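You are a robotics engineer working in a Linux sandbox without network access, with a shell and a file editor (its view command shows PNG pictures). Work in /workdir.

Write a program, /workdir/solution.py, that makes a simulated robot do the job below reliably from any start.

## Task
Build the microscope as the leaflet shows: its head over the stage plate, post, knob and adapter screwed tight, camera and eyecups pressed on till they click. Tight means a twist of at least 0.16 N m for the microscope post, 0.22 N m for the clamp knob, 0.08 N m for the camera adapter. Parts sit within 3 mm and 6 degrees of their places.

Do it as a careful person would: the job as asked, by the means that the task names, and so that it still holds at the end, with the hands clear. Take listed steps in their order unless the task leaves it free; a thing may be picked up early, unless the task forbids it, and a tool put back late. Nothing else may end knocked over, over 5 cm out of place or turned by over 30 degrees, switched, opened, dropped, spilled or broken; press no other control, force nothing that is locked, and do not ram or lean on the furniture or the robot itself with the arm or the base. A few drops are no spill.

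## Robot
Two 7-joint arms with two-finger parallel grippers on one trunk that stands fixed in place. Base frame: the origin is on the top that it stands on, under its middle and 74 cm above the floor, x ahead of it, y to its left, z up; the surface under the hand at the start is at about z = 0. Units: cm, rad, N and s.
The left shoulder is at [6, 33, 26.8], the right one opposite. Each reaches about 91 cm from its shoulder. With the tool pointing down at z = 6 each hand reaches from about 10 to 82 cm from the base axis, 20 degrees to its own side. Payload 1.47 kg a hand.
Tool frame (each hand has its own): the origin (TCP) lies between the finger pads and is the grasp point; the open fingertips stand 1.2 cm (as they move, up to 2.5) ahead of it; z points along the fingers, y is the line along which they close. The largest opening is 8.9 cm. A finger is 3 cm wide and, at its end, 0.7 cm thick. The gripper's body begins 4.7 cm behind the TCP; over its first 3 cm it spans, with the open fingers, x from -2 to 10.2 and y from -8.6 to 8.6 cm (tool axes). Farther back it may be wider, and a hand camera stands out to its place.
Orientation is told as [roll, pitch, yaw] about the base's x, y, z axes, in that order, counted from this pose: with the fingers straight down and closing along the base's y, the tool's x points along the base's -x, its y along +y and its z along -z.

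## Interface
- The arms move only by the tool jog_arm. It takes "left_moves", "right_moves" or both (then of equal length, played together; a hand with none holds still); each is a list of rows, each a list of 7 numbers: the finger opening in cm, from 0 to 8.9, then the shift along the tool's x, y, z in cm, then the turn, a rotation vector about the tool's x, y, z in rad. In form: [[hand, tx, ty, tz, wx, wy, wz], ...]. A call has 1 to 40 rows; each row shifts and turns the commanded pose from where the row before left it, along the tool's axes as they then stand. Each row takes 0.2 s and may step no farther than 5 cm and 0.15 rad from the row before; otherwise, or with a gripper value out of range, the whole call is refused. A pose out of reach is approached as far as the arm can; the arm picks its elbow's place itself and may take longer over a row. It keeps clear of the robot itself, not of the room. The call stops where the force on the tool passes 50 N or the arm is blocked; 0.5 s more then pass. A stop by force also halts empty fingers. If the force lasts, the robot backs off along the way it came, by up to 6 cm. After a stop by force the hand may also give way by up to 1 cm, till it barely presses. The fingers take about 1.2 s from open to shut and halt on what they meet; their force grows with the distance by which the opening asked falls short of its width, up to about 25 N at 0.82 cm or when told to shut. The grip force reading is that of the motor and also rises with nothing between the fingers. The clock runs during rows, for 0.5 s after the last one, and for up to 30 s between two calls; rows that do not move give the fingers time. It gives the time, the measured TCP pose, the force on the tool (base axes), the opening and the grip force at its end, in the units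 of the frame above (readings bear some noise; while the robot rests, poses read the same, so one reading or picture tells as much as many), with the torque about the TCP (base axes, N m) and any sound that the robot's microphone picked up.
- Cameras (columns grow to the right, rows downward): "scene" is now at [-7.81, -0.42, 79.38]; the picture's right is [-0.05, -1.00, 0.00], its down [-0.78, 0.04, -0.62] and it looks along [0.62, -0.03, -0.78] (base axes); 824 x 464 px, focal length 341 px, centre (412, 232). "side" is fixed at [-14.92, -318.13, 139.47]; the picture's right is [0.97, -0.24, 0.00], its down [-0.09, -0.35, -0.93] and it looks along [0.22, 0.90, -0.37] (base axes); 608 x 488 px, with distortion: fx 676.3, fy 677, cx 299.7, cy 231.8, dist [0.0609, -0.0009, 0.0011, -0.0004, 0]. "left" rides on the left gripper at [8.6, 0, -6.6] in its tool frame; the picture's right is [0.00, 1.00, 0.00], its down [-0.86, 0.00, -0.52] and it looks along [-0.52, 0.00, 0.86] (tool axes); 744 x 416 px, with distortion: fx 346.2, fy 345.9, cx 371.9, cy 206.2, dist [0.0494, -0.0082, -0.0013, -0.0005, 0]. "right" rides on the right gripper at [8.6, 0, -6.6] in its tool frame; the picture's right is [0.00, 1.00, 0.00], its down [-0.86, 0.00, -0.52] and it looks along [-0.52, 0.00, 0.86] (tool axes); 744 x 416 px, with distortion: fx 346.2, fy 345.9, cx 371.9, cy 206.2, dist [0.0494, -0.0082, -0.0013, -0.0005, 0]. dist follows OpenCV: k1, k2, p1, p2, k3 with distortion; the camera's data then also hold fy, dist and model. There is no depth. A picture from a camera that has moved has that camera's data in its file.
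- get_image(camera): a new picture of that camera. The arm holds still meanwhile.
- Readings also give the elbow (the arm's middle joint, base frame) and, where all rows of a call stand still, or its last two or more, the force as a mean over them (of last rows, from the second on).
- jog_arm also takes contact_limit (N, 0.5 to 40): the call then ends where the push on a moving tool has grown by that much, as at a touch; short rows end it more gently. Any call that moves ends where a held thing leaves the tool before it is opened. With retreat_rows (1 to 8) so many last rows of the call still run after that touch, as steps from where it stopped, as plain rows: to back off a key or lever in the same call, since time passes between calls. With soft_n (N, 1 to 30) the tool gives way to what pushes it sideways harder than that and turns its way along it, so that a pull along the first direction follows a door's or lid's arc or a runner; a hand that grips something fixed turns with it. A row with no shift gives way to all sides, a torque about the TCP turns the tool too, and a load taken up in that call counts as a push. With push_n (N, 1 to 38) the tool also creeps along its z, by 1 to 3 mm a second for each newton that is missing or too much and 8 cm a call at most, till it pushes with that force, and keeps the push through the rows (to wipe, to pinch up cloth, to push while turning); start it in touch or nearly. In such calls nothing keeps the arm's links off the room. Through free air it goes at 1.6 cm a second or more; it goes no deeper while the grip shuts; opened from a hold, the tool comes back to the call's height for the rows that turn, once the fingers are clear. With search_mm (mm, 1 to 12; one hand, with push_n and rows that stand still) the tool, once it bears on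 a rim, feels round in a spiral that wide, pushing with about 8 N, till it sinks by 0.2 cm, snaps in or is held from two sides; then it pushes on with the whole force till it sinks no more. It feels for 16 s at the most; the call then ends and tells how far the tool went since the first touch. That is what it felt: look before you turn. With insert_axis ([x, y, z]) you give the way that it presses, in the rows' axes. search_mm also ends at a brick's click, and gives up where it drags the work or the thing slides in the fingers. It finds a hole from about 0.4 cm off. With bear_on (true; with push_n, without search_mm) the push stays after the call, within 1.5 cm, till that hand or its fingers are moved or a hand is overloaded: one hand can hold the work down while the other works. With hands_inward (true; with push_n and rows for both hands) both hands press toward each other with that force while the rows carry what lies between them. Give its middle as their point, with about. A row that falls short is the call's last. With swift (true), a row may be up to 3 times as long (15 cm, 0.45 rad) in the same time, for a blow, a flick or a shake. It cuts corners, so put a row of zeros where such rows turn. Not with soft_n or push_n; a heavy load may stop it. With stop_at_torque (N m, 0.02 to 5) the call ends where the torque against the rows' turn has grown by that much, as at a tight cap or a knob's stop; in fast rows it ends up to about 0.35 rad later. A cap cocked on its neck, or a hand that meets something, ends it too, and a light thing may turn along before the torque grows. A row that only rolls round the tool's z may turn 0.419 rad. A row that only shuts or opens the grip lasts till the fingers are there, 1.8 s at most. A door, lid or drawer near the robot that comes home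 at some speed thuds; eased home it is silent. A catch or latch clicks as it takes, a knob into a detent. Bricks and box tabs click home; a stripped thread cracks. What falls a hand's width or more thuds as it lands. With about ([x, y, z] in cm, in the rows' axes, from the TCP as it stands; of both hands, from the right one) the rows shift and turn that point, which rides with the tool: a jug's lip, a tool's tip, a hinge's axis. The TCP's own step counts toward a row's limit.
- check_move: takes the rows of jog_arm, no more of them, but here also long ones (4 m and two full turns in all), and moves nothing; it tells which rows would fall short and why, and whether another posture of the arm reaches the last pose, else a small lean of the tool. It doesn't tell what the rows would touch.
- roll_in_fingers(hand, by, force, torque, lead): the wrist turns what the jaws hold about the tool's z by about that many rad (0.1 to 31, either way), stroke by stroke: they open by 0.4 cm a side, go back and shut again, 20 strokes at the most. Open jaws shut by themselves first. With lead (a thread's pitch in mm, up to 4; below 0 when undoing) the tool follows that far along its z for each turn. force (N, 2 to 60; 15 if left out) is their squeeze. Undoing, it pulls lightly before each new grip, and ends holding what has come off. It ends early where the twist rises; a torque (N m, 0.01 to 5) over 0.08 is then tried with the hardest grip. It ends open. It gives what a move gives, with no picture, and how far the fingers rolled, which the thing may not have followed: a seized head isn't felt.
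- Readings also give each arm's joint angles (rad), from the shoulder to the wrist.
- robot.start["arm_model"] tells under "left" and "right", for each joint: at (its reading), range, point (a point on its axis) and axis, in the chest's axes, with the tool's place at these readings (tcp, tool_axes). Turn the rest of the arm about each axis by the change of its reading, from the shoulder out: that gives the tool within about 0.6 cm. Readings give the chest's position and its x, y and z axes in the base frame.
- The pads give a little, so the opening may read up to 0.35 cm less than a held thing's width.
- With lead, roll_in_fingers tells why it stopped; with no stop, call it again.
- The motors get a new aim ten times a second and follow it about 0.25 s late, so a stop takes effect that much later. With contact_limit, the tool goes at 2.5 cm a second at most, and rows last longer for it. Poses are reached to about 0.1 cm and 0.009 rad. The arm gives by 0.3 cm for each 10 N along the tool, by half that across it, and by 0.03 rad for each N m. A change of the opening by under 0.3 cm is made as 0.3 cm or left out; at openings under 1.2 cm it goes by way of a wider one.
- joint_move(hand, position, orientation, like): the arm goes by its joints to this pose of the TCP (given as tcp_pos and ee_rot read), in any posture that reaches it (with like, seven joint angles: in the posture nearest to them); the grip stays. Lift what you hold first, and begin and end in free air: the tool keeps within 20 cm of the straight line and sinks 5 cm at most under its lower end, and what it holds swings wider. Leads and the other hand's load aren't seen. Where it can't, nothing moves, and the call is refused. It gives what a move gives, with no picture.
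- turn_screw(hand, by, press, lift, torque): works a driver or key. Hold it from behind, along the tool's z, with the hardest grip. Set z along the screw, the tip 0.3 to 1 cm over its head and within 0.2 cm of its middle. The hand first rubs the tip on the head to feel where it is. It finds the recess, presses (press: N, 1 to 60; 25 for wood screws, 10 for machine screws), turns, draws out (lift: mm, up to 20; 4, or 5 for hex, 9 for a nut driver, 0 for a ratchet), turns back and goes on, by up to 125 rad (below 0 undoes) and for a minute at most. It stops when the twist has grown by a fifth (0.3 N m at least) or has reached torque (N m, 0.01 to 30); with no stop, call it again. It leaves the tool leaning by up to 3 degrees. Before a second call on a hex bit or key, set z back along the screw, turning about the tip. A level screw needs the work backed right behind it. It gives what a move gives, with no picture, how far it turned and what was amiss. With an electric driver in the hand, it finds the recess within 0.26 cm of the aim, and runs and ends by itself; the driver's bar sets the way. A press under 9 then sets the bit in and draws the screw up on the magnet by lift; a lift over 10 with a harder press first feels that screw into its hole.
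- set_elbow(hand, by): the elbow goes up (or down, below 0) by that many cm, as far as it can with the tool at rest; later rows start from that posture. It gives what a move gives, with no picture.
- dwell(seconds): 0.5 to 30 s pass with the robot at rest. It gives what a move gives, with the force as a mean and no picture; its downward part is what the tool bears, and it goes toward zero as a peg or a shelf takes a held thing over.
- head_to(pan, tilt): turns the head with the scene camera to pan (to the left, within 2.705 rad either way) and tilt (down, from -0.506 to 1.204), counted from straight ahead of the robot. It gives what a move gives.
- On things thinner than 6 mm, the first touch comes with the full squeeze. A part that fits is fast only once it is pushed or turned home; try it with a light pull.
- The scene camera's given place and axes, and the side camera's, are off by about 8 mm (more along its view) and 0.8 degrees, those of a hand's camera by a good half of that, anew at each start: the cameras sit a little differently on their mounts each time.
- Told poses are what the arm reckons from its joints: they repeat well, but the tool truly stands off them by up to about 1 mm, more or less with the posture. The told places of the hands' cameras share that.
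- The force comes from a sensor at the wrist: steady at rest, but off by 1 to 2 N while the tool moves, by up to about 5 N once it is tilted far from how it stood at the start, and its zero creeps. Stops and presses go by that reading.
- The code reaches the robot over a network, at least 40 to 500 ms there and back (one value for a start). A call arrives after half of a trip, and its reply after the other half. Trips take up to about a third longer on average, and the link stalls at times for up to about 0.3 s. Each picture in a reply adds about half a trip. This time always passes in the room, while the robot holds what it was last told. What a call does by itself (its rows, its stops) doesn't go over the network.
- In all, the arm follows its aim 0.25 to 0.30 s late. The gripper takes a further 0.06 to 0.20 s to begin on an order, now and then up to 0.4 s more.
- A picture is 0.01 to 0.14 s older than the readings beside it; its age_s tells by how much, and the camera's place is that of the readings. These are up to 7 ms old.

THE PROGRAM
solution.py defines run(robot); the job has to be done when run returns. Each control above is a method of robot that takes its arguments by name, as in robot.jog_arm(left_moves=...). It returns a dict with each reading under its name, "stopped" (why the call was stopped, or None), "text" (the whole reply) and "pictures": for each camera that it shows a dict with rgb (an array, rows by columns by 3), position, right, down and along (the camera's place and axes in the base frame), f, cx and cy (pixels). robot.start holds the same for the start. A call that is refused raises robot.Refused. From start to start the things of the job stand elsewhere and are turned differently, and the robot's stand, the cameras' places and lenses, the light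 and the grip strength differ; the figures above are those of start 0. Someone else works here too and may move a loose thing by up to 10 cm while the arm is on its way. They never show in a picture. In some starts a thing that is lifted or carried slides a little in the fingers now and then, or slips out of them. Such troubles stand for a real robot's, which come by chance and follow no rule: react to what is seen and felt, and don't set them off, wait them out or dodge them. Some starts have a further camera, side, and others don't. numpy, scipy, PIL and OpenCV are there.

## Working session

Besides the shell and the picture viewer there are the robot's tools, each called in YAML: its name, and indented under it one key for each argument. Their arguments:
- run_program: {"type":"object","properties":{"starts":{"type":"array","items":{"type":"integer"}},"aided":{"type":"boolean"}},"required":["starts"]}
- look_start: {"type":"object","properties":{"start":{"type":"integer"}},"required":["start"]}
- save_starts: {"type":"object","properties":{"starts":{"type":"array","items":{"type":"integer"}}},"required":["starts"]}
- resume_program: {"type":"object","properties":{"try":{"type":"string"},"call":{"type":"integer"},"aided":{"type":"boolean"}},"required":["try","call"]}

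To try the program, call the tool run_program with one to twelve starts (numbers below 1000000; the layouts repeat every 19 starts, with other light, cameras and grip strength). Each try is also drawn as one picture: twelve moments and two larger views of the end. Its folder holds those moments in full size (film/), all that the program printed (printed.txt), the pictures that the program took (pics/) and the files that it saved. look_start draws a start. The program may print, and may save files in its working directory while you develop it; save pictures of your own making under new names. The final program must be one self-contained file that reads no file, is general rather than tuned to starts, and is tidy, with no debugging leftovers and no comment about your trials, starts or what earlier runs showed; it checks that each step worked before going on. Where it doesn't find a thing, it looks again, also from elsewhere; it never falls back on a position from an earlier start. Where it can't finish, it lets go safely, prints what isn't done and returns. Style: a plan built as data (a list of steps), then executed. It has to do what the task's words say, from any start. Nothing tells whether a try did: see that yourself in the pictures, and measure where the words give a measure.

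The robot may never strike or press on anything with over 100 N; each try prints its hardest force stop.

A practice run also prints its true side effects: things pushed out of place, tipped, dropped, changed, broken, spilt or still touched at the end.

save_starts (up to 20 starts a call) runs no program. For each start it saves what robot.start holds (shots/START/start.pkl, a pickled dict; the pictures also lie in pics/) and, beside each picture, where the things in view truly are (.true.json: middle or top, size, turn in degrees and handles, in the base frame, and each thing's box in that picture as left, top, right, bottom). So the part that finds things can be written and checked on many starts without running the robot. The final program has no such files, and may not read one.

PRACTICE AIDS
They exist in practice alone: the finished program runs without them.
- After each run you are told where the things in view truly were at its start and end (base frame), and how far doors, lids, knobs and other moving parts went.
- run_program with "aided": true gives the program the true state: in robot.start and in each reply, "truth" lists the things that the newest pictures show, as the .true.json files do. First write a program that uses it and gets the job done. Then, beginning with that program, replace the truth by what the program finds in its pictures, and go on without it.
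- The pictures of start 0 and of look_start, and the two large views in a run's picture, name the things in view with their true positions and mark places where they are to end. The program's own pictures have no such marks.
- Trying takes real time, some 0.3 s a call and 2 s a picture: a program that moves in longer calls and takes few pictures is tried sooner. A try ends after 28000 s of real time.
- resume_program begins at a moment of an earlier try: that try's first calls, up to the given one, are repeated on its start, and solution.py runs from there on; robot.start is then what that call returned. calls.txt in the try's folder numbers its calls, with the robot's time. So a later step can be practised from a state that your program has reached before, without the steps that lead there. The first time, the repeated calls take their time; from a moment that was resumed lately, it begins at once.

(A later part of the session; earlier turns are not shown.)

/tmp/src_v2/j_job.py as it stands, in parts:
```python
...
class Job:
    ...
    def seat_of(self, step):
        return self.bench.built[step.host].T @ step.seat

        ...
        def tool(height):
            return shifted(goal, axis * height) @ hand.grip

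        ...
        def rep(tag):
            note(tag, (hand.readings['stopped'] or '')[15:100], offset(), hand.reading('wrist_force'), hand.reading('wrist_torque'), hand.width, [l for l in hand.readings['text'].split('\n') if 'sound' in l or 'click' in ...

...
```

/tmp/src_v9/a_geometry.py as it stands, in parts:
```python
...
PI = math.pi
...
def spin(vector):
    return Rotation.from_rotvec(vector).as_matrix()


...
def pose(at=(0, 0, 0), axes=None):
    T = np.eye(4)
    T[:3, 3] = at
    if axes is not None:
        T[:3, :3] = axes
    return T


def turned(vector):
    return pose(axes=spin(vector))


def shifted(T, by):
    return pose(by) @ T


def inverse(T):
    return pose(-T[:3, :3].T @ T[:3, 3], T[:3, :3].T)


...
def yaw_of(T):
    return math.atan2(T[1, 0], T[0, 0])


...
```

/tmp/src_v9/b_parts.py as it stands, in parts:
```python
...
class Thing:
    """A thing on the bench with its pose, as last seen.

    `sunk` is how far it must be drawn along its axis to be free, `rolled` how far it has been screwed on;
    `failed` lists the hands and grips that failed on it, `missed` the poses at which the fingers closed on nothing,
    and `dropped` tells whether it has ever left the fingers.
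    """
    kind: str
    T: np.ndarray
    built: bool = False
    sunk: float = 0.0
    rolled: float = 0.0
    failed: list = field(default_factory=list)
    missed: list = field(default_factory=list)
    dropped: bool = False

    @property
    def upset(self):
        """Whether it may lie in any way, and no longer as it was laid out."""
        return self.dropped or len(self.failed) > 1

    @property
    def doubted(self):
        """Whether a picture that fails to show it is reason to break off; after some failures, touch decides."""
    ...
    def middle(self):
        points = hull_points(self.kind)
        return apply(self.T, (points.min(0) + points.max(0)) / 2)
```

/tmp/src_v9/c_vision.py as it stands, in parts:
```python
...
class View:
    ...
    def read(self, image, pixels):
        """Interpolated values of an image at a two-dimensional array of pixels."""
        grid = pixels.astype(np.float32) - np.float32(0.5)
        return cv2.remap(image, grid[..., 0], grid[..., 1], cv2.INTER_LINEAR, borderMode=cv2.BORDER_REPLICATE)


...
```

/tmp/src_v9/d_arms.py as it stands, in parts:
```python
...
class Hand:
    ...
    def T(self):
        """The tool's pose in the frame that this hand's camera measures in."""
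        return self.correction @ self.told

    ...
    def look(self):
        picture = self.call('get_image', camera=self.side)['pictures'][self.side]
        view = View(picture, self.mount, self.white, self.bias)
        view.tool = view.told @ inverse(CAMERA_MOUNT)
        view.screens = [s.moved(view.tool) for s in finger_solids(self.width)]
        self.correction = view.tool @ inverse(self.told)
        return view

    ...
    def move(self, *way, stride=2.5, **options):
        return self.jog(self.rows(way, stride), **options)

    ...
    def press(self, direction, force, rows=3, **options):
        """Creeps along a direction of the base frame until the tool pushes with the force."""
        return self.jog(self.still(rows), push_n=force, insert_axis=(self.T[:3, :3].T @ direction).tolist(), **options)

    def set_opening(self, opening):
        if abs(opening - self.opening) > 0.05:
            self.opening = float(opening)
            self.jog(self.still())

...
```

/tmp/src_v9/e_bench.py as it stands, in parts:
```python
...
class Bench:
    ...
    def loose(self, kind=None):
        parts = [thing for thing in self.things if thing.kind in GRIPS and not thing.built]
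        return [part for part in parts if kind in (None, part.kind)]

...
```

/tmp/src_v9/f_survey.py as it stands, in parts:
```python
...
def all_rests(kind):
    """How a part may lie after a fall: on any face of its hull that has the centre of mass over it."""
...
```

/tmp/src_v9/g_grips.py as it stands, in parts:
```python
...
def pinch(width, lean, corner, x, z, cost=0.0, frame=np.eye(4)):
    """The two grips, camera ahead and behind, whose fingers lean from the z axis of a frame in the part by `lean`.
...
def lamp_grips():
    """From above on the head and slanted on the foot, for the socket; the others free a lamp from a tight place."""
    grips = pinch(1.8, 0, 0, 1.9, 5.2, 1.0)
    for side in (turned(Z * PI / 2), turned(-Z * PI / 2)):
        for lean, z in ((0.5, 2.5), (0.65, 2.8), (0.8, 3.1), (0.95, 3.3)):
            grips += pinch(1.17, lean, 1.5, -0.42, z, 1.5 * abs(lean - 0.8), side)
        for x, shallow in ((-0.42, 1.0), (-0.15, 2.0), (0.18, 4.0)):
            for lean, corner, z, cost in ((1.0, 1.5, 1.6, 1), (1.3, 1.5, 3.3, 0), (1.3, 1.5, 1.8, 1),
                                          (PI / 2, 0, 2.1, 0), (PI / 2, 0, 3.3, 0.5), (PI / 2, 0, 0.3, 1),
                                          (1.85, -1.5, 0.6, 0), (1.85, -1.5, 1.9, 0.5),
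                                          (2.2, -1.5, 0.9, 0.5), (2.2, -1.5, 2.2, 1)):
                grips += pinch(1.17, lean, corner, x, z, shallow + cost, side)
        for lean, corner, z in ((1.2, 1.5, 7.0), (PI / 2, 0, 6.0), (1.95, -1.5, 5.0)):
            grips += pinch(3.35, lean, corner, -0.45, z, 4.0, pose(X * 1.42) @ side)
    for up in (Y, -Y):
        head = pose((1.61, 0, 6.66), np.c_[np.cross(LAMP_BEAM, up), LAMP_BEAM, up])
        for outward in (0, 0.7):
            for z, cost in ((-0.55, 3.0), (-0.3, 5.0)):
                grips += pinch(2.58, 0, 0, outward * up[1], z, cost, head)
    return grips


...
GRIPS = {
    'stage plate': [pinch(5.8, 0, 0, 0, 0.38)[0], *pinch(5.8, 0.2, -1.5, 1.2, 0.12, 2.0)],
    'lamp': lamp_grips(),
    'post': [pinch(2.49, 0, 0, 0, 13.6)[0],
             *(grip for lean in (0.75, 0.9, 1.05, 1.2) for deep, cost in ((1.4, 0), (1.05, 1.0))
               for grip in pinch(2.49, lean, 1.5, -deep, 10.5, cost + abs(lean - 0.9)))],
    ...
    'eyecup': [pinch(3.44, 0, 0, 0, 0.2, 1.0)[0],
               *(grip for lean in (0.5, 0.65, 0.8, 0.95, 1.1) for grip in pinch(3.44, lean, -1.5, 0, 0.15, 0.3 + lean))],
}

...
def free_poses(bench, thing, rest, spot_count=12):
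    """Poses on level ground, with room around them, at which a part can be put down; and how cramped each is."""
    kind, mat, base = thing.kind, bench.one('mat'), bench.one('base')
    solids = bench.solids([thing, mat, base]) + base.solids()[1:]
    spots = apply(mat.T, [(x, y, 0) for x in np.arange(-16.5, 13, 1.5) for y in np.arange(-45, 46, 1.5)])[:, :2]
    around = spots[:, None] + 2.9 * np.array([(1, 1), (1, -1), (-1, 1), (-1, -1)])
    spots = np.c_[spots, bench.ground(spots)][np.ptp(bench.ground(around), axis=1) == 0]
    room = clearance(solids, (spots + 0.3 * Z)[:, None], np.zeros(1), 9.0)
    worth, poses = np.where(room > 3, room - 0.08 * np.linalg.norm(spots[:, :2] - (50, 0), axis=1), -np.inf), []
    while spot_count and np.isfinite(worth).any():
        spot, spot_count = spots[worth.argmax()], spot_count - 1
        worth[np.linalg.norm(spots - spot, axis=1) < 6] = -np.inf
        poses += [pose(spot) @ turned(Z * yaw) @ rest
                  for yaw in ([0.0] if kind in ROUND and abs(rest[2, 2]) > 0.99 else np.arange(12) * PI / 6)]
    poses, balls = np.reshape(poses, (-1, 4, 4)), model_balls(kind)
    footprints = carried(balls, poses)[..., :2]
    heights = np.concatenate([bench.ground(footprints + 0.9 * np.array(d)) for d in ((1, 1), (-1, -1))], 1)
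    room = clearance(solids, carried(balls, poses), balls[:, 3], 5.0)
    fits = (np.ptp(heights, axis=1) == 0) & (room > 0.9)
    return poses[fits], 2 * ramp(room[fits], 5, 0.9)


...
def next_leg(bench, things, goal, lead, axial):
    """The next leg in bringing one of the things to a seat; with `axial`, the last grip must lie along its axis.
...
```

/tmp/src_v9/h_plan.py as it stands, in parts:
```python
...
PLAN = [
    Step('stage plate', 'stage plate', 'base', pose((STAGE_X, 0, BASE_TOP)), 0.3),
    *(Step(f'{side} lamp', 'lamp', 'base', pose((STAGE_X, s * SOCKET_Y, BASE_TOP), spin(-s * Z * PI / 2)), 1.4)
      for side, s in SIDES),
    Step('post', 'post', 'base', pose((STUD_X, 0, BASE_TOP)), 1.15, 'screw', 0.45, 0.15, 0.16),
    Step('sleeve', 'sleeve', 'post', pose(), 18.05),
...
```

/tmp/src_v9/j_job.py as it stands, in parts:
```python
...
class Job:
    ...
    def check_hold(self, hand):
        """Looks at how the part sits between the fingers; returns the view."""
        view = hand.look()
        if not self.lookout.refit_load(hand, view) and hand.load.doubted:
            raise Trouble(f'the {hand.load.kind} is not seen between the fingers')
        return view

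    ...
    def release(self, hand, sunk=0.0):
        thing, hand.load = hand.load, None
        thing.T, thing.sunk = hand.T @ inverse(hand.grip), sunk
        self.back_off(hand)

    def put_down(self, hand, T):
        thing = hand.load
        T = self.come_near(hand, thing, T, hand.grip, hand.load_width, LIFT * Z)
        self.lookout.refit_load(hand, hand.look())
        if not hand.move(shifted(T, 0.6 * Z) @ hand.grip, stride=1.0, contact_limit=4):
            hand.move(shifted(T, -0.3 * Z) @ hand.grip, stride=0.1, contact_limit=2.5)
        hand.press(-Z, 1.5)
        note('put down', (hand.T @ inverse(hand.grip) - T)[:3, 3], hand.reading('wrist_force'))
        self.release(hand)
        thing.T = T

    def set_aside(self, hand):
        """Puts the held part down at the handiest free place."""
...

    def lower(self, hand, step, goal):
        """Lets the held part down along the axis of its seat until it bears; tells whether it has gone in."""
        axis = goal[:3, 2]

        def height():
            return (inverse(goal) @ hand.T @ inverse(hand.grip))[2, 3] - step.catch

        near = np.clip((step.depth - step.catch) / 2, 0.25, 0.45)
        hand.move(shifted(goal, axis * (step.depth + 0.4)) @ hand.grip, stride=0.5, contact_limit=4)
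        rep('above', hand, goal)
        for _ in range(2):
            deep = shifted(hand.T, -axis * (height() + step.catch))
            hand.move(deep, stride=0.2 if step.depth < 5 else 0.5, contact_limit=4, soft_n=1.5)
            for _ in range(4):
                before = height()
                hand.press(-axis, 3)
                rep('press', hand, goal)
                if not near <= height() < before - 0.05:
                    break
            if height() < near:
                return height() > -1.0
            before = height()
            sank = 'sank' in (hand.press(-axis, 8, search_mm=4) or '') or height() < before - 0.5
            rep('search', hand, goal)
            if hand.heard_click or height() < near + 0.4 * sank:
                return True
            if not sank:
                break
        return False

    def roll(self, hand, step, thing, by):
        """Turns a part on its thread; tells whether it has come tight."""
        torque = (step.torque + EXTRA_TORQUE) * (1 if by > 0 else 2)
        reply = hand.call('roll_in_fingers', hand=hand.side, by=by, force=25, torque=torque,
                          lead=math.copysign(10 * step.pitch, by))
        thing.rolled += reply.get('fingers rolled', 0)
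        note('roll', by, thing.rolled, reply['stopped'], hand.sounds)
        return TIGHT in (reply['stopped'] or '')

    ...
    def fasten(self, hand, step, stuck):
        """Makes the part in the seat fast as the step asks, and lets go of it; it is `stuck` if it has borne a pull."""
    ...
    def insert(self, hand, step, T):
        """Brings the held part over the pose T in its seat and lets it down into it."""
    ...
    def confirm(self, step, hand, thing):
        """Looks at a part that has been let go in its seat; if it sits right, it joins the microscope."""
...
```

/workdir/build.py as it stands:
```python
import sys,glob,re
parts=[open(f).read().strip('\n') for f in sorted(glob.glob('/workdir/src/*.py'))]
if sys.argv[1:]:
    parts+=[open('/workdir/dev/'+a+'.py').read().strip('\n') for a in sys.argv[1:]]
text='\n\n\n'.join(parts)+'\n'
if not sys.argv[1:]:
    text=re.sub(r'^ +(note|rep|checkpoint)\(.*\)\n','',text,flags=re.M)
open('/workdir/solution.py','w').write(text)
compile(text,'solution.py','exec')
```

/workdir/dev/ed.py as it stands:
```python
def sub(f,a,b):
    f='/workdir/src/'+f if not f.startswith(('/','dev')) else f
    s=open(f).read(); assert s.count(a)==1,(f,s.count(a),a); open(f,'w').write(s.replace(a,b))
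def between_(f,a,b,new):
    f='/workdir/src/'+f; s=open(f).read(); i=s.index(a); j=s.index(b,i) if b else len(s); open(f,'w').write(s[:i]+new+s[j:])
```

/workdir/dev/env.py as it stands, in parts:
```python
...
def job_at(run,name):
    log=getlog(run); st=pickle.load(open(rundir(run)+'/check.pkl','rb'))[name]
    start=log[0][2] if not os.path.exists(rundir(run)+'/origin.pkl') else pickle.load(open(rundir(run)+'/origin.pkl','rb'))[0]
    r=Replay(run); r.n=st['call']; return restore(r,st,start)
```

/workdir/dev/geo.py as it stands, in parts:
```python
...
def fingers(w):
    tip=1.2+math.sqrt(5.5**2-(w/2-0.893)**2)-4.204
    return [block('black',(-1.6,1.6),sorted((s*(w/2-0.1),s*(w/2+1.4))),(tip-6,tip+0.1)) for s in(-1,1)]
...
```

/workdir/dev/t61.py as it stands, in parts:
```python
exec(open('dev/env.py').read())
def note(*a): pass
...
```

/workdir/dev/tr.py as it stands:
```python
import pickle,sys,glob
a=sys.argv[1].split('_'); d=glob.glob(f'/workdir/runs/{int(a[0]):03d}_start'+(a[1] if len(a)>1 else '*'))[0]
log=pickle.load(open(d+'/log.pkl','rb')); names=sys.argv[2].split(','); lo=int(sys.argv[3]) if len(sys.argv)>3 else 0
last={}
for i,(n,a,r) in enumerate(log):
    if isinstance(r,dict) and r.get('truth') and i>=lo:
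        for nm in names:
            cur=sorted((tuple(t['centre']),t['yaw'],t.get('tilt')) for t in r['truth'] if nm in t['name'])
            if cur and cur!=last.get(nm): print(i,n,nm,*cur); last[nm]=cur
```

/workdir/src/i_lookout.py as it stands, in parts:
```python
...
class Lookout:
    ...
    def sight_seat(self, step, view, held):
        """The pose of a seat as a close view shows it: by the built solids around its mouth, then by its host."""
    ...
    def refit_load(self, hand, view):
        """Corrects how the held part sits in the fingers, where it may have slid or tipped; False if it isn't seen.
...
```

```bash
cd /workdir && cat dev/t28.py; cat dev/t29.py | head -40; cat dev/drops.py | head -40
```

```text
# Monte Carlo: planning for fallen parts.  usage: t28.py seed0 seed1 [kind]
from env import *
from t8 import world
import time
def centre_of(kind):
    volumes = [s.half[2] * (np.prod(s.half[:2]) - np.prod(s.half[:2] - s.wall) * bool(s.wall)) for s in MODELS[kind]]
    return np.average([s.T[:3, 3] for s in MODELS[kind]], 0, volumes)
def settle_on(bench,th):
    mid=th.middle(); lo=mid[:2]-13; g=np.stack(np.meshgrid(np.arange(130)*.2,np.arange(130)*.2,indexing='ij'),-1)+lo
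    S=[s for s in bench.solids([th]) if s.T[2,3]-(np.abs(s.T[2,:3])@s.half)<4]
    d=first_hit(S,np.r_[mid[:2],1e4],unit(np.c_[g.reshape(-1,2)-mid[:2],np.full(130*130,-1e4)]))[0]
    H=np.where(np.isfinite(d),1e4-d,0).reshape(130,130); H=np.where(np.abs(H-0.58)<.03,0.7,H)
    balls=model_balls(th.kind); c=centre_of(th.kind); T=th.T
    tips=np.array([(a,b,0) for a in range(-3,4) for b in range(-3,4)])
    for step in (0.03,)*25+(0.008,)*3:
        m=pose(apply(T,c)); P=np.array([m@turned(step*v)@inverse(m)@T for v in tips]); p=carried(balls,P)
        ij=np.clip(((p[...,:2]-lo)/.2+.5).astype(int),0,129)
        lifts=(H[ij[...,0],ij[...,1]]-p[...,2]+balls[:,3]).max(1)+1e-4*np.abs(tips).sum(1)
        T=shifted(P[lifts.argmin()],Z*lifts.min())
        if lifts.argmin()==24 and step>0.01: pass
    return T
def scene(seed,kind=None):
    rng=np.random.default_rng(seed); steps=[s for s in PLAN if isinstance(s,Step)]
    while True:
        lay=int(rng.integers(19))
        if os.path.exists(f'dev/world{lay}.pkl'): break
    bench=world(lay); bench.built={'base':bench.one('base')}
    k=rng.choice([i for i,s in enumerate(steps) if kind in (None,s.kind)])
    for s in steps[:k]:
        th=bench.loose(s.kind)[0]; th.T=bench.seat_of(s); th.built=True; bench.built[s.name]=th
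    step=steps[k]; th=bench.loose(step.kind)[0]; home=th.middle()[:2]; seat=bench.seat_of(step)[:2,3]
    for _ in range(200):
        xy=home+rng.uniform(0,1)*(seat-home)+rng.normal(0,3,2)
        T=pose((*xy,0))@turned(Z*rng.uniform(0,2*PI))@(Rotation.random(random_state=rng).as_matrix() is not None and resting(th.kind,Rotation.random(random_state=rng).as_matrix()) if rng.random()<0.7 else usual_rests(th.kind)[0])
        th.T=T; th.T=settle_on(bench,th)
        if th.kind in (*ENDS_ALIKE,'lamp','post') and th.T[2,2]<-0.7:
            if th.kind in('lamp','post'): continue
            h=hull_points(th.kind)[:,2].max(); th.T=th.T@pose(h*Z,spin(X*PI))
        low=apply(th.T,hull_points(th.kind)); 
        if (low[:,2]-bench.ground(low[:,:2])).min()<0.25 and bench.load_room(th.kind,th.T[None],[th])[0]>-0.25: break
    return lay,bench,step,th
if __name__=='__main__':
  for seed in range(int(sys.argv[1]),int(sys.argv[2])):
    lay,bench,step,th=scene(seed,sys.argv[3] if len(sys.argv)>3 else None); t0=time.time()
    line=f'{seed} L{lay} {step.name} {apply(inverse(bench.one("mat").T),th.middle()).round(1)} up {th.T[2,:3].round(1)}: '; goal=bench.seat_of(step)
    for k in range(7):
        w=next_leg(bench,[th],goal,goal[:3,2]*step.lead,step.join=='screw')
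        if not np.isfinite(w.cost): line+='FAIL'; break
        if w.cost<0: line+=f'[{w.thing.kind}]'
        line+=f"{w.hand.side[0].upper()}{'s' if w.grip.cost>=SPARE_COST else ''}{w.cost:.0f}"
        if w.T is goal: break
        w.thing.T=w.T; line+='^' if w.in_seat else '>'
        if not w.in_seat and w.T[2,2]<0.99: w.thing.T=settle_on(bench,w.thing)
        elif not w.in_seat: w.thing.T=pose((*w.T[:2,3],float(bench.ground(w.T[:2,3]))),w.T[:3,:3])
    else: line+='LOOP'
    print(line,'%.0fs'%(time.time()-t0),flush=True)
from t28 import *
for seed in (12,21):
    lay,bench,step,th=scene(seed,'focus arm'); goal=bench.seat_of(step)
    w=next_leg(bench,[th],goal,goal[:3,2]*step.lead,False); th.T=w.T; th.T=settle_on(bench,th)
    grips=spare_grips(th.kind); taking=taking_costs(bench,th,spare=True); print(th.middle(),np.isfinite(taking).sum(0))
    for rest in useful_rests(th)[:8]:
        rest=shifted(rest,SLACK*Z); used=fit_for(th.kind,rest,grips,taking); poses,_=free_poses(bench,th,rest)
        there=grip_costs(bench,th.kind,poses,LIFT*Z,[grips[i].closed for i in used],[th]) if used and len(poses) else np.zeros((0,2,0))
        print(rest[2,:3],len(used),len(poses),np.isfinite(there).sum((0,2)),np.isfinite(taking[used]).sum(0),[(grips[i].width,round((rest@grips[i].T)[2,2],1)) for i in used[:3]])
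from env import *
def views_at(run,job,lo,hi,log):
    out=[]
    for n in range(lo+1,hi+1):
        if log[n][0]=='get_image' and log[n][1]['camera']!='scene':
            class R:
                Refused=Replay.Refused
                def get_image(s,camera): return log[n][2]
            h=job.hands[log[n][1]['camera']=='right']; h.robot=R(); out.append(h.look())
    return out
def drops(runs):
    for run in runs:
        ck=pickle.load(open(rundir(run)+'/check.pkl','rb')); log=getlog(run)
        for name,st in ck.items():
            if 'truth' in st and st['truth']['centre'][2]>-1 and 'near' in st:
                yield run,name,st,log
def load_drop(run,name,st,log):
    job=job_at(run,name); th=job.bench.things[st['index']]
    far=views_at(run,job,st['call'],st['far'],log); near=views_at(run,job,st['far'],st['near'],log)
    c=min((t for t in log[st['near']][2]['truth'] if t['name']==st['truth']['name']),key=lambda t:np.linalg.norm(np.subtract(t['centre'],st['truth']['centre'])),default=st['truth'])
    return job,th,far,near,c
def crop(v,c,r,size=200):
    p=v.project(np.array(c,float)); k=r*v.focal[0]/np.linalg.norm(c-v.eye)
    M=np.array([[size/2/k,0,size/2-p[0]*size/2/k],[0,size/2/k,size/2-p[1]*size/2/k]])
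    return cv2.warpAffine((255*(v.raw/255.)**0.6).astype(np.uint8),M,(size,size),flags=cv2.INTER_CUBIC),M
if __name__=='__main__':
    ims=[]
    for run,name,st,log in drops(sys.argv[1].split(',')):
        if len(sys.argv)>2 and f'{run[-2:]}.{name[4:]}' not in sys.argv[2].split(','): continue
        job,th,far,near,c=load_drop(run,name,st,log)
        for v in near:
            im=crop(v,np.array(c['centre']),2.5+0.5*max(c['size']))[0]; cv2.putText(im,f'{run[-2:]}.{name[4:]}',(2,12),0,0.45,(255,255,0),1); ims.append(im)
    ims+=[ims[0]*0]*(-len(ims)%6)
    Image.fromarray(np.vstack([np.hstack(ims[i:i+6]) for i in range(0,len(ims),6)])).save('pics/m1.png')
```

```bash
cd /workdir && python3 - <<'E'
exec(open('/workdir/dev/ed.py').read())
sub('g_grips.py','''    for up in (Y, -Y):
        head = pose(''','''    for lean, z in ((0.8, 3.1), (1.1, 3.3), (1.4, 3.3)):
        grips += pinch(1.17, lean, 1.5, -0.42, z, 3.0, turned(Z * PI))
    for up in (Y, -Y):
        head = pose(''')
sub('g_grips.py','''               *(grip for lean in (0.5, 0.65, 0.8, 0.95, 1.1) for grip in pinch(3.44, lean, -1.5, 0, 0.15, 0.3 + lean))],''',
'''               *(grip for lean in (0.5, 0.65, 0.8, 0.95, 1.1)
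                 for grip in pinch(3.44, lean, -1.5, 0, 0.15, 0.3 + lean))],''')
E
cd dev && (timeout 560 python3 t28.py 0 40 lamp > /tmp/mc_a.txt 2>&1 & timeout 560 python3 t28.py 40 80 lamp > /tmp/mc_b.txt 2>&1; wait); cat /tmp/mc_a.txt /tmp/mc_b.txt | cut -c1-120
```

```text
0 L16 right lamp [12.8  3.7  2.1] up [ 0.1 -0.9 -0.4]: R12>R7 5s
1 L8 right lamp [  2.  -11.5   1.5] up [ 0.2 -1.  -0. ]: R17>R9^R1 7s
2 L15 left lamp [-13.7 -24.7   1.4] up [ 0. -1.  0.]: R12>R6 4s
3 L15 left lamp [-12.3 -20.8   1.4] up [-0.9 -0.1  0.4]: [head]R-18>L7 3s
4 L13 right lamp [  8.  -12.9   1.4] up [-0.8 -0.6  0.3]: Rs21>R9>R4 13s
5 L15 left lamp [-7.2 -7.2  3.1] up [ 0.1 -1.  -0. ]: R3 1s
6 L8 right lamp [  8.7 -16.3   1.5] up [ 0.2 -1.  -0. ]: R10^R1 3s
7 L17 right lamp [  0.5 -11.1   1.5] up [-0.7 -0.7  0.3]: Rs21>R4 3s
8 L13 left lamp [-2.6  5.2  3.1] up [0.1 1.  0. ]: L7^L1 5s
9 L8 right lamp [  1.3 -18.6   2.7] up [-0.2 -0.9 -0.4]: R12>L8^R1 8s
10 L14 right lamp [ 0.5 -3.2  3.4] up [-0.9 -0.   0.5]: Ls19>L9^R1 11s
11 L2 left lamp [ 12.4 -10.4   2.1] up [ 0.1 -1.   0.2]: R11>R4 5s
12 L11 left lamp [14.7 -4.6  1.1] up [ 0.   1.  -0.1]: L14>R8^L1 11s
13 L17 right lamp [ 4.5 -8.7  2.4] up [ 0.2 -0.9  0.2]: R4 0s
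14 L2 right lamp [  4.8 -20.5   1.5] up [0.1 1.  0. ]: R12>R4 5s
15 L17 right lamp [ -0.6 -12.7   1.7] up [-1.   0.1  0.3]: [focus arm]L-17>Rs17>R9>L4 12s
16 L10 right lamp [  6.8 -24.5   1.5] up [ 0.1 -1.   0. ]: R15>R9^R1 9s
17 L14 right lamp [15.4 -0.1  1.1] up [-0.1 -1.  -0.1]: R12>R7 7s
18 L16 left lamp [ 7.6 -1.7  3.1] up [ 0.2  1.  -0. ]: L7^R1 5s
19 L11 left lamp [3.  2.7 3.5] up [ 0.2 -1.   0.1]: R4 1s
20 L16 left lamp [15.1 -0.5  1.1] up [-0.9 -0.1  0.5]: L4 0s
21 L5 right lamp [ 6.7 -6.6  3.1] up [ 0.2 -1.  -0. ]: L7^R1 4s
22 L14 left lamp [-15.1 -23.1   1.1] up [-0.1 -1.  -0.1]: R8>R3 6s
23 L0 right lamp [  3.4 -22.4   1.5] up [ 0.2 -1.  -0. ]: R9>R5 5s
24 L7 left lamp [7.5 0.6 3.3] up [ 0.4  0.9 -0.1]: L14>L9^L1 10s
25 L9 left lamp [ 14.4 -33.3   0.7] up [-0.9 -0.1  0.4]: Rs17>Rs22>R3 10s
26 L16 left lamp [18.  -0.   0.8] up [ 0.2  1.  -0. ]: L8>L3 6s
27 L0 right lamp [  9.3 -26.9   1.5] up [ 0.2 -1.  -0. ]: R11>R4 5s
28 L16 left lamp [3.3 3.7 3.5] up [ 0.  -1.   0.2]: R3 1s
29 L17 left lamp [ 8.4 -6.5  2.7] up [-0.4  0.8  0.3]: L14^L1 4s
30 L2 left lamp [  7.  -11.7   1.5] up [ 0.1 -1.   0. ]: R11>R3 5s
31 L10 right lamp [ 16.8 -33.5   0.7] up [-0.9 -0.   0.4]: Rs18>R12^R1 11s
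32 L16 left lamp [8.3 1.9 3.1] up [ 0.2 -1.  -0. ]: R9>R3 6s
33 L16 left lamp [10.   0.3  2.3] up [-0.8  0.3  0.6]: L4 0s
34 L1 left lamp [10.6  3.6  2.5] up [ 0.6 -0.8  0.1]: Ls20>L7 5s
35 L1 left lamp [13.6 -9.7  1.6] up [ 0.4 -0.9 -0.1]: L10>R3 5s
36 L7 left lamp [10.1 -0.5  2.4] up [-0.3 -0.9 -0.3]: L8>R3 5s
37 L3 right lamp [ -0.3 -25.7   1.5] up [ 0.2 -1.  -0. ]: R12>R6 5s
38 L4 left lamp [  6.5 -17.    1.5] up [-0.8  0.4  0.4]: Rs23>R7^R1 9s
39 L18 right lamp [ 22.6 -11.    0.8] up [ 0.1 -1.   0. ]: R11>R5 5s
40 L10 right lamp [ 13.3 -23.1   1.2] up [-0.5  0.8  0.3]: R6 0s
41 L18 right lamp [ 18.7 -13.2   0.8] up [ 0.1 -1.   0. ]: R11>R5 5s
42 L1 right lamp [  5.5 -13.2   1.5] up [ 0.2 -1.  -0. ]: R9^L1 4s
43 L9 right lamp [13.3 -8.3  1.8] up [ 0.2 -0.9 -0.4]: R10>R5 5s
44 L2 right lamp [12.5 -8.5  2.4] up [ 0.5 -0.9  0.2]: [sleeve]R-16>L9^R1 9s
45 L17 right lamp [  3.7 -12.8   1.5] up [ 0.2  1.  -0. ]: R12>R7 4s
46 L9 right lamp [13.5 -3.1  1.2] up [-0.9  0.3  0.3]: Rs18>Rs20>R10>R4 18s
47 L1 right lamp [ 0.5 -8.3  3.8] up [-0.2 -0.9 -0.4]: L12>L10^L1 8s
48 L2 left lamp [ 7.7 -1.7  3.1] up [ 0.2 -1.  -0. ]: R10>R4 6s
49 L0 left lamp [ 7.8 -9.1  2.4] up [ 0.1 -0.9  0.3]: R12>R5 4s
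50 L14 right lamp [ 6.3 -8.5  2.4] up [ 0.1 -0.9  0.3]: R7 0s
51 L7 right lamp [  8.5 -14.2   1.4] up [-0.8 -0.4  0.3]: R9^R1 3s
52 L18 right lamp [ 8.6 -8.1  2.4] up [-0.3 -0.9 -0.2]: L11>R4 5s
53 L14 left lamp [-1.  -6.5  3.8] up [-0.4  0.9 -0.1]: L10>L3 5s
54 L5 left lamp [11.7 -2.7  2.4] up [-0.3 -0.9 -0.2]: R9>R3 5s
55 L18 right lamp [ 2.5 -4.5  4. ] up [ 0.4  0.9 -0.3]: R9>L3 4s
56 L6 right lamp [19.9  4.4  0.8] up [ 0.1 -1.  -0. ]: Ls20>L15>L8^R1 14s
57 L1 right lamp [ 3.3 -9.8  2.2] up [ 0.2 -1.  -0.3]: L13>L10^L1 8s
58 L9 left lamp [ 10.8 -20.7   1.4] up [-0.9 -0.1  0.4]: Rs21>Rs22>R3 8s
59 L14 right lamp [ 9.1 -4.2  3.1] up [ 0.2  1.  -0. ]: L2 1s
60 L3 left lamp [ 20.6 -25.7   0.8] up [0.2 1.  0. ]: R14>R8^R1 9s
61 L8 left lamp [ 3.2 -5.1  3.9] up [ 0.8 -0.6 -0.1]: Ls19>L5 4s
62 L8 right lamp [  1.2 -12.7   1.5] up [ 0.2 -1.   0. ]: R15>R9^R1 9s
63 L8 right lamp [-4.6 -6.6  3.2] up [ 0.3 -0.9 -0.2]: R16>L8^R1 9s
64 L9 right lamp [ 3.4 -3.7  3.7] up [ 0.2  1.  -0.2]: L8>L3 6s
65 L3 left lamp [ 12.6 -12.4   1.5] up [ 0.2  1.  -0. ]: L7^L1 5s
66 L17 right lamp [  1.3 -14.5   2.6] up [-0.1 -0.9  0.4]: L11>R4 4s
67 L14 left lamp [-12.6 -24.9   1.4] up [-0.9  0.2  0.4]: L6 1s
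68 L9 left lamp [4.9 1.4 3.8] up [ 0.7 -0.7 -0.1]: Ls20>R10>R6 10s
69 L1 right lamp [ 10.9 -17.5   2. ] up [-0.2 -1.   0.3]: L14>L10^L1 7s
70 L7 left lamp [10.7  4.5  2.4] up [-0.3  0.9 -0.2]: R12>L8^R1 11s
71 L18 left lamp [9.3 6.3 3.1] up [0.2 1.  0. ]: R8^R1 5s
72 L18 right lamp [ 21.7 -14.6   0.8] up [ 0.1 -1.  -0. ]: R10>R4 5s
73 L15 left lamp [-13.6 -16.3   1.5] up [ 0.1 -1.   0. ]: L10>R6 6s
74 L3 right lamp [  3.9 -19.9   1.5] up [ 0.2 -1.  -0. ]: R12>R6 5s
75 L4 left lamp [ 3.4 -2.7  3.6] up [-0.  -1.  -0.1]: L8>R6 5s
76 L10 right lamp [ 4.3 -5.4  3.1] up [ 0.2  1.  -0. ]: L5 1s
77 L1 right lamp [ 10.8 -18.9   1.4] up [-0.9  0.1  0.4]: [sleeve]R-16>R6 4s
78 L13 left lamp [5.5 7.7 2.1] up [-0.6  0.8 -0. ]: Rs20>L8^L1 8s
79 L2 right lamp [ 15.3 -16.2   1.2] up [-0.1 -1.  -0.1]: R14>R9^R1 9s
```

```bash
cd /workdir && python3 - <<'E'
exec(open('/workdir/dev/ed.py').read())
sub('b_parts.py','''    `failed` lists the hands and grips that failed on it, `missed` the poses at which the fingers closed on nothing,
    and `dropped` tells whether it has ever left the fingers.
''','''    `failed` lists the hands and grips that failed on it, `missed` the poses at which the fingers closed on nothing,
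    `stops` those at which it has been put down, and `dropped` tells whether it has ever left the fingers.
''')
sub('b_parts.py','''    dropped: bool = False
''','''    stops: list = field(default_factory=list)
    dropped: bool = False
''')
sub('g_grips.py','''    while spot_count and np.isfinite(worth).any():
''','''    for stop in thing.stops[1:]:  # a part that keeps being put down is tried elsewhere
        worth[np.linalg.norm(spots - Thing(kind, stop).middle(), axis=1) < 5] = -np.inf
    while spot_count and np.isfinite(worth).any():
''')
sub('j_job.py','''        self.release(hand)
        thing.T = T
''','''        self.release(hand)
        thing.T = T
        thing.stops.append(T)
''')
between_('j_job.py','    def lower(self','    def roll(self','''    def lower(self, hand, step, goal):
        """Lets the held part down along the axis of its seat until it bears; tells whether it has gone in."""
        def height():
            return (inverse(goal) @ hand.T @ inverse(hand.grip))[2, 3] - step.catch

        def astray():
            return np.linalg.norm((inverse(goal) @ hand.T @ inverse(hand.grip))[:2, 3])

        axis, near = goal[:3, 2], np.clip((step.depth - step.catch) / 2, 0.25, 0.45)
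        hand.move(shifted(goal, axis * (step.depth + 0.4)) @ hand.grip, stride=0.5, contact_limit=4)
        rep('above', hand, goal)
        for _ in range(2):
            deep = shifted(hand.T, -axis * (height() + step.catch))
            hand.move(deep, stride=0.2 if step.depth < 5 else 0.5, contact_limit=4, soft_n=1.5)
            for _ in range(4):
                before = height()
                hand.press(-axis, 3)
                rep('press', hand, goal)
                if not near <= height() < before - 0.05:
                    break
            if height() < near:
                return height() > -1.0
            before = height()
            sank = 'sank' in (hand.press(-axis, 8, search_mm=4) or '') or height() < before - 0.5
            rep('search', hand, goal)
            down = height() < near + 0.4 * sank
            if astray() > 0.4 and not hand.heard_click:  # it may have slid down the outside, tipping in the fingers
                self.lookout.refit_load(hand, hand.look())
                rep('looked', hand, goal)
                if astray() > 0.8:
                    break
            if down or hand.heard_click:
                return True
            if not sank:
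                break
        return False

''')
E
cat > dev/look1.py <<'E'
def go(job,name):
    hand=[h for h in job.hands if h.load][0]; step=[s for s in PLAN if s.name=='left lamp'][0]; goal=job.bench.seat_of(step)
    v=hand.look(); rep('before',hand,goal); job.lookout.refit_load(hand,v); rep('after',hand,goal)
    rise=2.5
    hand.move(shifted(hand.T,rise*Z),stride=0.5,contact_limit=12)
    job.insert(hand,step,goal); job.fasten(hand,step,False); job.confirm(step,hand,[t for t in job.bench.loose('lamp') if t.sunk][0])
E
python3 dev/resume.py 39_121 'left lamp hover' look1
cat > /tmp/t.py <<'E'
exec(open('dev/env.py').read())
job=job_at('39_121','left lamp'); b=job.bench
step=[s for s in PLAN if s.name=='left lamp'][0]; goal=b.seat_of(step)
th=max(b.loose('lamp'),key=lambda t:t.T[1,3])
for r in all_rests('lamp'): print(r[2,:3])
rest=[r for r in all_rests('lamp') if r[2,0]<-0.8][0]
z=rest[:3,2]; yaw=math.atan2(0.25,-0.89)-math.atan2(z[1],z[0]); T=turned(Z*yaw)@rest; T[:3,3]=(47.52,28.82,rest[2,3]+0.7); th.T=T; print(T)
for k in range(4):
    w=next_leg(b,[th],goal,goal[:3,2]*step.lead,False); print(w.cost,w.hand.side,(GRIPS['lamp']+[w.grip]).index(w.grip),w.T[:3,3],w.T[2,:3])
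    if w.T is goal: break
    th.T=w.T if w.in_seat else pose((*w.T[:2,3],w.T[2,3]-0.4*(w.grip.cost>=6)),w.T[:3,:3]); th.stops.append(w.T)
E
python3 /tmp/t.py
```

```text
039_start121 call 163 refused before 0 t 379.3
[ 0.04 -1.    0.03]
[0.04 1.   0.03]
[ 0.99 -0.   -0.11]
[-0.93  0.    0.37]
[-0.86 -0.38  0.33]
[-0.86  0.38  0.33]
[-0.77  0.   -0.63]
[-0.25  0.   -0.97]
[[-0.36 -0.27 -0.89 47.52]
 [ 0.1  -0.96  0.25 28.82]
 [-0.93  0.    0.37  1.24]
 [ 0.    0.    0.    1.  ]]
7.508322331020856 left 151 [51.99  8.29  2.33] [ 0. -0.  1.]
```

resume_program:
  try: "039_start121"
  call: 168
  aided: true

```text
start 121: the program ran to its end; ended at 417 s after 16 calls; force stops 0; side effects: none; picture: runs/040_start121/film.png
truly, at the start (base frame, cm): stage plate middle [47.3, 37.9, 0.4], turned -98.0 degrees; spot lamp middle [63.4, -21.3, 1.5], turned 102.0 degrees; spot lamp middle [69.4, -1.5, 0.8], turned -135.0 degrees; spacer sleeve middle [62.7, -10.9, 6.2], turned -154.0 degrees; focus arm middle [45.9, -13.5, 3.7], turned 90.0 degrees; microscope head middle [41.2, -27.5, 6.6], turned 158.0 degrees; eyepiece middle [41.5, 21.5, 3.2], turned 90.0 degrees; eyepiece middle [48.0, 21.5, 3.2], turned 90.0 degrees; microscope post middle [51.3, 15.1, 2.4], turned 90.0 degrees; clamp knob middle [57.2, 35.0, 1.4], turned -129.0 degrees; eyecup middle [54.7, 21.5, 1.5], turned 90.0 degrees; eyecup middle [63.0, 20.5, 1.5], turned -145.0 degrees; camera adapter middle [69.4, 14.4, 1.9], turned 167.0 degrees; microscope camera middle [67.5, 33.2, 2.3], turned -13.0 degrees; microscope base middle [51.5, 2.0, 2.2], turned 90.0 degrees; work tray middle [51.5, 2.0, 1.1], turned 90.0 degrees
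truly, at the end (base frame, cm): stage plate middle [52.1, 2.0, 2.7], turned -62.0 degrees; spot lamp middle [63.4, -21.3, 1.5], turned 102.0 degrees; spot lamp middle [52.1, 6.9, 6.1], turned -90.0 degrees; spacer sleeve middle [62.7, -10.9, 6.2], turned -154.0 degrees; focus arm middle [45.9, -13.5, 3.7], turned 90.0 degrees; microscope head middle [41.3, -27.5, 6.6], turned 157.0 degrees; eyepiece middle [41.5, 21.5, 3.2], turned 90.0 degrees; eyepiece middle [48.0, 21.5, 3.2], turned 90.0 degrees; microscope post middle [51.3, 15.1, 2.4], turned 90.0 degrees; clamp knob middle [57.2, 35.0, 1.4], turned -129.0 degrees; eyecup middle [54.7, 21.5, 1.5], turned 90.0 degrees; eyecup middle [63.0, 20.5, 1.5], turned -145.0 degrees; camera adapter middle [69.4, 14.4, 1.9], turned 167.0 degrees; microscope camera middle [66.2, 33.2, 2.5], turned 3.0 degrees; microscope base middle [51.5, 2.0, 2.2], turned 90.0 degrees; work tray middle [51.5, 2.0, 1.1], turned 90.0 degrees
cpu 3
```

```bash
cd /workdir && cat runs/040_start121/notes.txt | cut -c1-160; python3 dev/tr.py 40_121 'spot lamp' | cut -c1-150
```

```text
[1] before  [-0.53 -0.16  0.51] [-0.4 -0.2 -0.4] 1.77 
[1] load fits 0.25 [0.36 0.26 0.21 0.2  0.19]
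[1] load lamp [0.18 0.08 0.21] [ 0.07 -0.22  0.09] sight -0.06 0.36
[1] after  [-1.91  0.5   0.9 ] [-0.4 -0.2 -0.4] 1.77 
[4] load fits 0.46 [0.46 0.4  0.4  0.34 0.34]
[4] load lamp [ 0.02 -0.01  0.03] [-0.   -0.03 -0.  ] sight -0.04 0.46
[5] == left lamp hover t 399.10
[6] load fits 0.31 [0.4  0.34 0.33 0.32 0.26]
[6] load fits 0.31 [0.4  0.33 0.32 0.29 0.27]
[6] load lamp [-0.   -0.01 -0.  ] [-0.    0.01 -0.  ] sight -0.04 0.31
[6] sight [ 0.13 -0.09 -0.01] 0.67
[6] sight [ 0.13 -0.07 -0.02] 0.77
[7] above  [-0.01 -0.03  1.85] [-0.2 -0.2 -0.4] 1.77 
[9] press  [-0.05  0.05  0.96] [-1.5  0.6  3.5] 1.77 
[10] search it sank and bears again, or is held from two sides; the commanded pose is now the measured one [ 0.24  0.27 -0.42] [-0.6 -0.9  0.1] 1.77 
[16] microscope [[ 0.1  -0.15  0.13 -0.14 -0.51 -0.27]] 0.52
[16] seated left lamp [0.03 0.08 0.02] [0.46 2.2  0.65] 0.70
0 start spot lamp ((52.0, 8.1, 6.9), -97.0, 15) ((63.4, -21.3, 1.5), 102.0, 90)
1 get_image spot lamp ((52.1, 8.1, 6.9), -97.0, 15) ((63.4, -21.3, 1.5), 102.0, 90)
2 jog_arm spot lamp ((52.1, 8.1, 9.4), -97.0, 15) ((63.4, -21.3, 1.5), 102.0, 90)
3 joint_move spot lamp ((52.0, 7.0, 11.8), -91.0, 2) ((63.4, -21.3, 1.5), 102.0, 90)
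4 get_image spot lamp ((51.9, 7.0, 11.8), -91.0, 2) ((63.4, -21.3, 1.5), 102.0, 90)
5 jog_arm spot lamp ((52.1, 6.9, 9.3), -91.0, 0) ((63.4, -21.3, 1.5), 102.0, 90)
6 get_image spot lamp ((52.0, 6.9, 9.3), -91.0, 0) ((63.4, -21.3, 1.5), 102.0, 90)
7 jog_arm spot lamp ((52.1, 6.9, 8.2), -91.0, 0) ((63.4, -21.3, 1.5), 102.0, 90)
8 jog_arm spot lamp ((52.2, 7.0, 7.3), -91.0, 1) ((63.4, -21.3, 1.5), 102.0, 90)
10 jog_arm spot lamp ((52.2, 6.9, 6.1), -90.0, 3) ((63.4, -21.3, 1.5), 102.0, 90)
11 jog_arm spot lamp ((52.1, 6.9, 6.1), -90.0, 3) ((63.4, -21.3, 1.5), 102.0, 90)
```

```bash
cd /workdir && cat > dev/wipe.py <<'E'
def go(job,name):
    hand=[h for h in job.hands if h.load][0]; step=PLAN[0]; thing=hand.load
    view=job.check_hold(hand); goal0=job.lookout.sight_seat(step,view,Thing(thing.kind,view.tool@inverse(hand.grip)))
    now=hand.T@inverse(hand.grip); goal0=goal0@turned(Z*yaw_of(inverse(goal0)@now)); axis=goal0[:3,2]
    for off,opts in (((0,0),dict(soft_n=2)),((0,0),dict(contact_limit=4)),((0.1,0.1),dict(soft_n=2)),((0.1,-0.1),dict(soft_n=2)),((-0.2,0),dict(soft_n=2)),((0.1,0.1),dict(contact_limit=4)),((0.1,-0.1),dict(contact_limit=4)),((-0.2,0),dict(contact_limit=4))):
        goal=shifted(goal0,np.r_[off,0]); note('----',off,opts)
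        hand.move(shifted(goal,axis*0.7)@hand.grip,stride=0.5,contact_limit=4)
        hand.move(goal@hand.grip,stride=0.2,contact_limit=4,soft_n=1.5); hand.press(-axis,3); rep('press',hand,goal0)
        here=hand.T
        way=[shifted(here,spin(axis*k*PI/6)@goal[:3,0]*min(0.22,0.03*k)) for k in range(1,21)]
        try: hand.move(*way,push_n=3,insert_axis=(hand.T[:3,:3].T@-axis).tolist(),**opts)
        except NoWay as e: note(e)
        rep('wipe',hand,goal0); note([ (t['centre'],t['tilt']) for t in hand.readings['truth'] if t['name'] in('stage plate','microscope base')])
        hand.move(shifted(hand.T,axis*0.8),stride=0.5)
E
python3 dev/resume.py 39_121 'stage plate hover' wipe
```

```text
039_start121 call 96 refused before 0 t 218.1
```

resume_program:
  try: "039_start121"
  call: 96
  aided: true

```text
start 121: the program ran to its end; ended at 284 s after 41 calls; force stops 0; side effects: ms stage is still touched; picture: runs/041_start121/film.png
truly, at the start (base frame, cm): stage plate middle [47.3, 37.9, 0.4], turned -98.0 degrees; spot lamp middle [63.4, -21.3, 1.5], turned 102.0 degrees; spot lamp middle [69.4, -1.5, 0.8], turned -135.0 degrees; spacer sleeve middle [62.7, -10.9, 6.2], turned -154.0 degrees; focus arm middle [45.9, -13.5, 3.7], turned 90.0 degrees; microscope head middle [41.2, -27.5, 6.6], turned 158.0 degrees; eyepiece middle [41.5, 21.5, 3.2], turned 90.0 degrees; eyepiece middle [48.0, 21.5, 3.2], turned 90.0 degrees; microscope post middle [51.3, 15.1, 2.4], turned 90.0 degrees; clamp knob middle [57.2, 35.0, 1.4], turned -129.0 degrees; eyecup middle [54.7, 21.5, 1.5], turned 90.0 degrees; eyecup middle [63.0, 20.5, 1.5], turned -145.0 degrees; camera adapter middle [69.4, 14.4, 1.9], turned 167.0 degrees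; microscope camera middle [67.5, 33.2, 2.3], turned -13.0 degrees; microscope base middle [51.5, 2.0, 2.2], turned 90.0 degrees; work tray middle [51.5, 2.0, 1.1], turned 90.0 degrees
truly, at the end (base frame, cm): stage plate middle [52.0, 2.0, 3.6], turned -64.0 degrees; spot lamp middle [63.4, -21.3, 1.5], turned 102.0 degrees; spot lamp middle [69.4, -1.5, 0.8], turned -135.0 degrees; spacer sleeve middle [62.7, -10.9, 6.2], turned -154.0 degrees; focus arm middle [45.9, -13.5, 3.7], turned 90.0 degrees; microscope head middle [41.3, -27.5, 6.6], turned 157.0 degrees; eyepiece middle [41.5, 21.5, 3.2], turned 90.0 degrees; eyepiece middle [48.0, 21.5, 3.2], turned 90.0 degrees; microscope post middle [51.3, 15.1, 2.4], turned 90.0 degrees; clamp knob middle [57.2, 34.9, 1.4], turned -129.0 degrees; eyecup middle [54.7, 21.5, 1.5], turned 90.0 degrees; eyecup middle [63.0, 20.5, 1.5], turned -145.0 degrees; camera adapter middle [69.4, 14.4, 1.9], turned 167.0 degrees; microscope camera middle [66.2, 33.1, 2.5], turned 0.0 degrees; microscope base middle [51.5, 2.0, 2.2], turned 90.0 degrees; work tray middle [51.5, 2.0, 1.1], turned 90.0 degrees
cpu 1
```

```bash
cd /workdir && cat runs/041_start121/notes.txt | cut -c1-200
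```

```text
[1] load fits 0.52 [0.52 0.52 0.51 0.51 0.51]
[1] load stage plate [0.   0.   0.01] [ 0. -0.  0.] sight 0.14 0.52
[1] sight [-0.03  0.03 -0.01] 0.54
[1] sight [-0.03  0.03 -0.01] 0.54
[1] ---- (0, 0) {'soft_n': 2}
[4] press  [-0.07  0.02  0.28] [-0.5  0.5  2.7] 5.75 
[5] wipe  [-0.02 -0.16  0.28] [-0.6 -1.   2.2] 5.75 
[5] [([52.2, 2.1, 2.9], 2), ([51.5, 2.0, 2.2], 0)]
[6] ---- (0, 0) {'contact_limit': 4}
[9] press  [-0.08 -0.01  0.29] [-2.6  0.3  6. ] 5.75 
[10] wipe the force on the tool changed by as much as was asked; the commanded pose now lies on the row's line [-0.07  0.01  0.29] [ 0.1 -0.4  0.3] 5.75 
[10] [([52.1, 1.9, 2.9], 2), ([51.5, 2.0, 2.2], 0)]
[11] ---- (0.1, 0.1) {'soft_n': 2}
[14] press  [-0.06 -0.14  0.28] [-2.1  0.7  4.2] 5.75 
[15] wipe  [-0.05 -0.21  0.27] [-1.6 -1.6  1.6] 5.75 
[15] [([52.2, 2.1, 2.9], 2), ([51.5, 2.0, 2.2], 0)]
[16] ---- (0.1, -0.1) {'soft_n': 2}
[19] press  [-0.13  0.03  0.33] [-2.6  0.9  5.4] 5.75 
[20] wipe  [-0.06 -0.2   0.3 ] [-0.3 -0.7  0.1] 5.75 
[20] [([52.2, 2.1, 2.9], 1), ([51.5, 2.0, 2.2], 0)]
[21] ---- (-0.2, 0) {'soft_n': 2}
[24] press  [0.04 0.06 0.3 ] [0.1 0.3 3.3] 5.75 
[25] wipe  [-0.04 -0.16  0.31] [-1.2 -1.4  3.1] 5.75 
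[25] [([52.2, 2.1, 2.9], 2), ([51.5, 2.0, 2.2], 0)]
[26] ---- (0.1, 0.1) {'contact_limit': 4}
[29] press  [-0.04 -0.1   0.38] [-0.9  0.3  3.1] 5.68 
[30] wipe the force on the tool changed by as much as was asked; the commanded pose now lies on the row's line [-0.05 -0.07  0.38] [ 0.6 -0.2  0.6] 5.68 
[30] [([52.1, 2.0, 2.8], 2), ([51.5, 2.0, 2.2], 0)]
[31] ---- (0.1, -0.1) {'contact_limit': 4}
[34] press  [-0.17  0.04  0.49] [-2.1  1.6  3.5] 5.68 
[35] wipe the force on the tool changed by as much as was asked; the commanded pose now lies on the row's line [-0.17  0.04  0.5 ] [ 0.   0.1 -0.2] 5.68 
[35] [([52.1, 1.8, 2.9], 2), ([51.5, 2.0, 2.2], 0)]
[36] ---- (-0.2, 0) {'contact_limit': 4}
[39] press  [0.13 0.1  0.49] [-0.8  0.5  4. ] 5.68 
[40] wipe  the force on the tool changed by as much as was asked; the commanded pose now lies on the row's lin [ 0.03 -0.04  0.39] [ 0.7 -1.6  0.2] 5.68 
[40] [([52.0, 2.0, 2.8], 2), ([51.5, 2.0, 2.2], 0)]
```

```bash
cd /workdir && python3 - <<'E'
exec(open('/workdir/dev/ed.py').read())
sub('d_arms.py','''    def set_opening(self, opening):''','''    def rub(self, force, radius):
        """Pushes down while the tool spirals out and in again, giving way to what holds it from the side."""
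        way = [shifted(self.T, spin(Z * k * PI / 6) @ X * radius * math.sin(k * PI / 36)) for k in range(1, 37)]
        self.move(*way, push_n=force, insert_axis=(self.T[:3, :3].T @ -Z).tolist(), soft_n=2)

    def set_opening(self, opening):''')
sub('j_job.py','''            if height() < near:
                return height() > -1.0
''','''            if step.depth < 0.5:  # too shallow to feel whether the part bears on the rim
                hand.rub(3, 0.25)
                rep('rub', hand, goal)
                return height() < 0.6
            if height() < near:
                return height() > -1.0
''')
E
cat > dev/plate.py <<'E'
def go(job,name):
    hand=[h for h in job.hands if h.load][0]; step=PLAN[0]; thing=hand.load
    view=job.check_hold(hand); goal0=job.lookout.sight_seat(step,view,Thing(thing.kind,view.tool@inverse(hand.grip)))
    now=hand.T@inverse(hand.grip); goal0=goal0@turned(Z*yaw_of(inverse(goal0)@now)); axis=goal0[:3,2]
    for off in ((0,0),(0.1,-0.1),(0.2,0),(-0.25,0),(0,0.3),(0.1,-0.1)):
        goal=shifted(goal0,np.r_[off,0]); note('----',off)
        hand.move(shifted(hand.T,axis*0.8),stride=0.5)
        note(job.lower(hand,step,goal),[ (t['centre'],t['tilt']) for t in hand.readings['truth'] if t['name'] in('stage plate','microscope base')])
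    job.fasten(hand,step,False); job.confirm(step,hand,thing)
E
python3 dev/resume.py 39_137 'stage plate hover' plate
```

```text
039_start137 call 52 refused before 0 t 113.0
```

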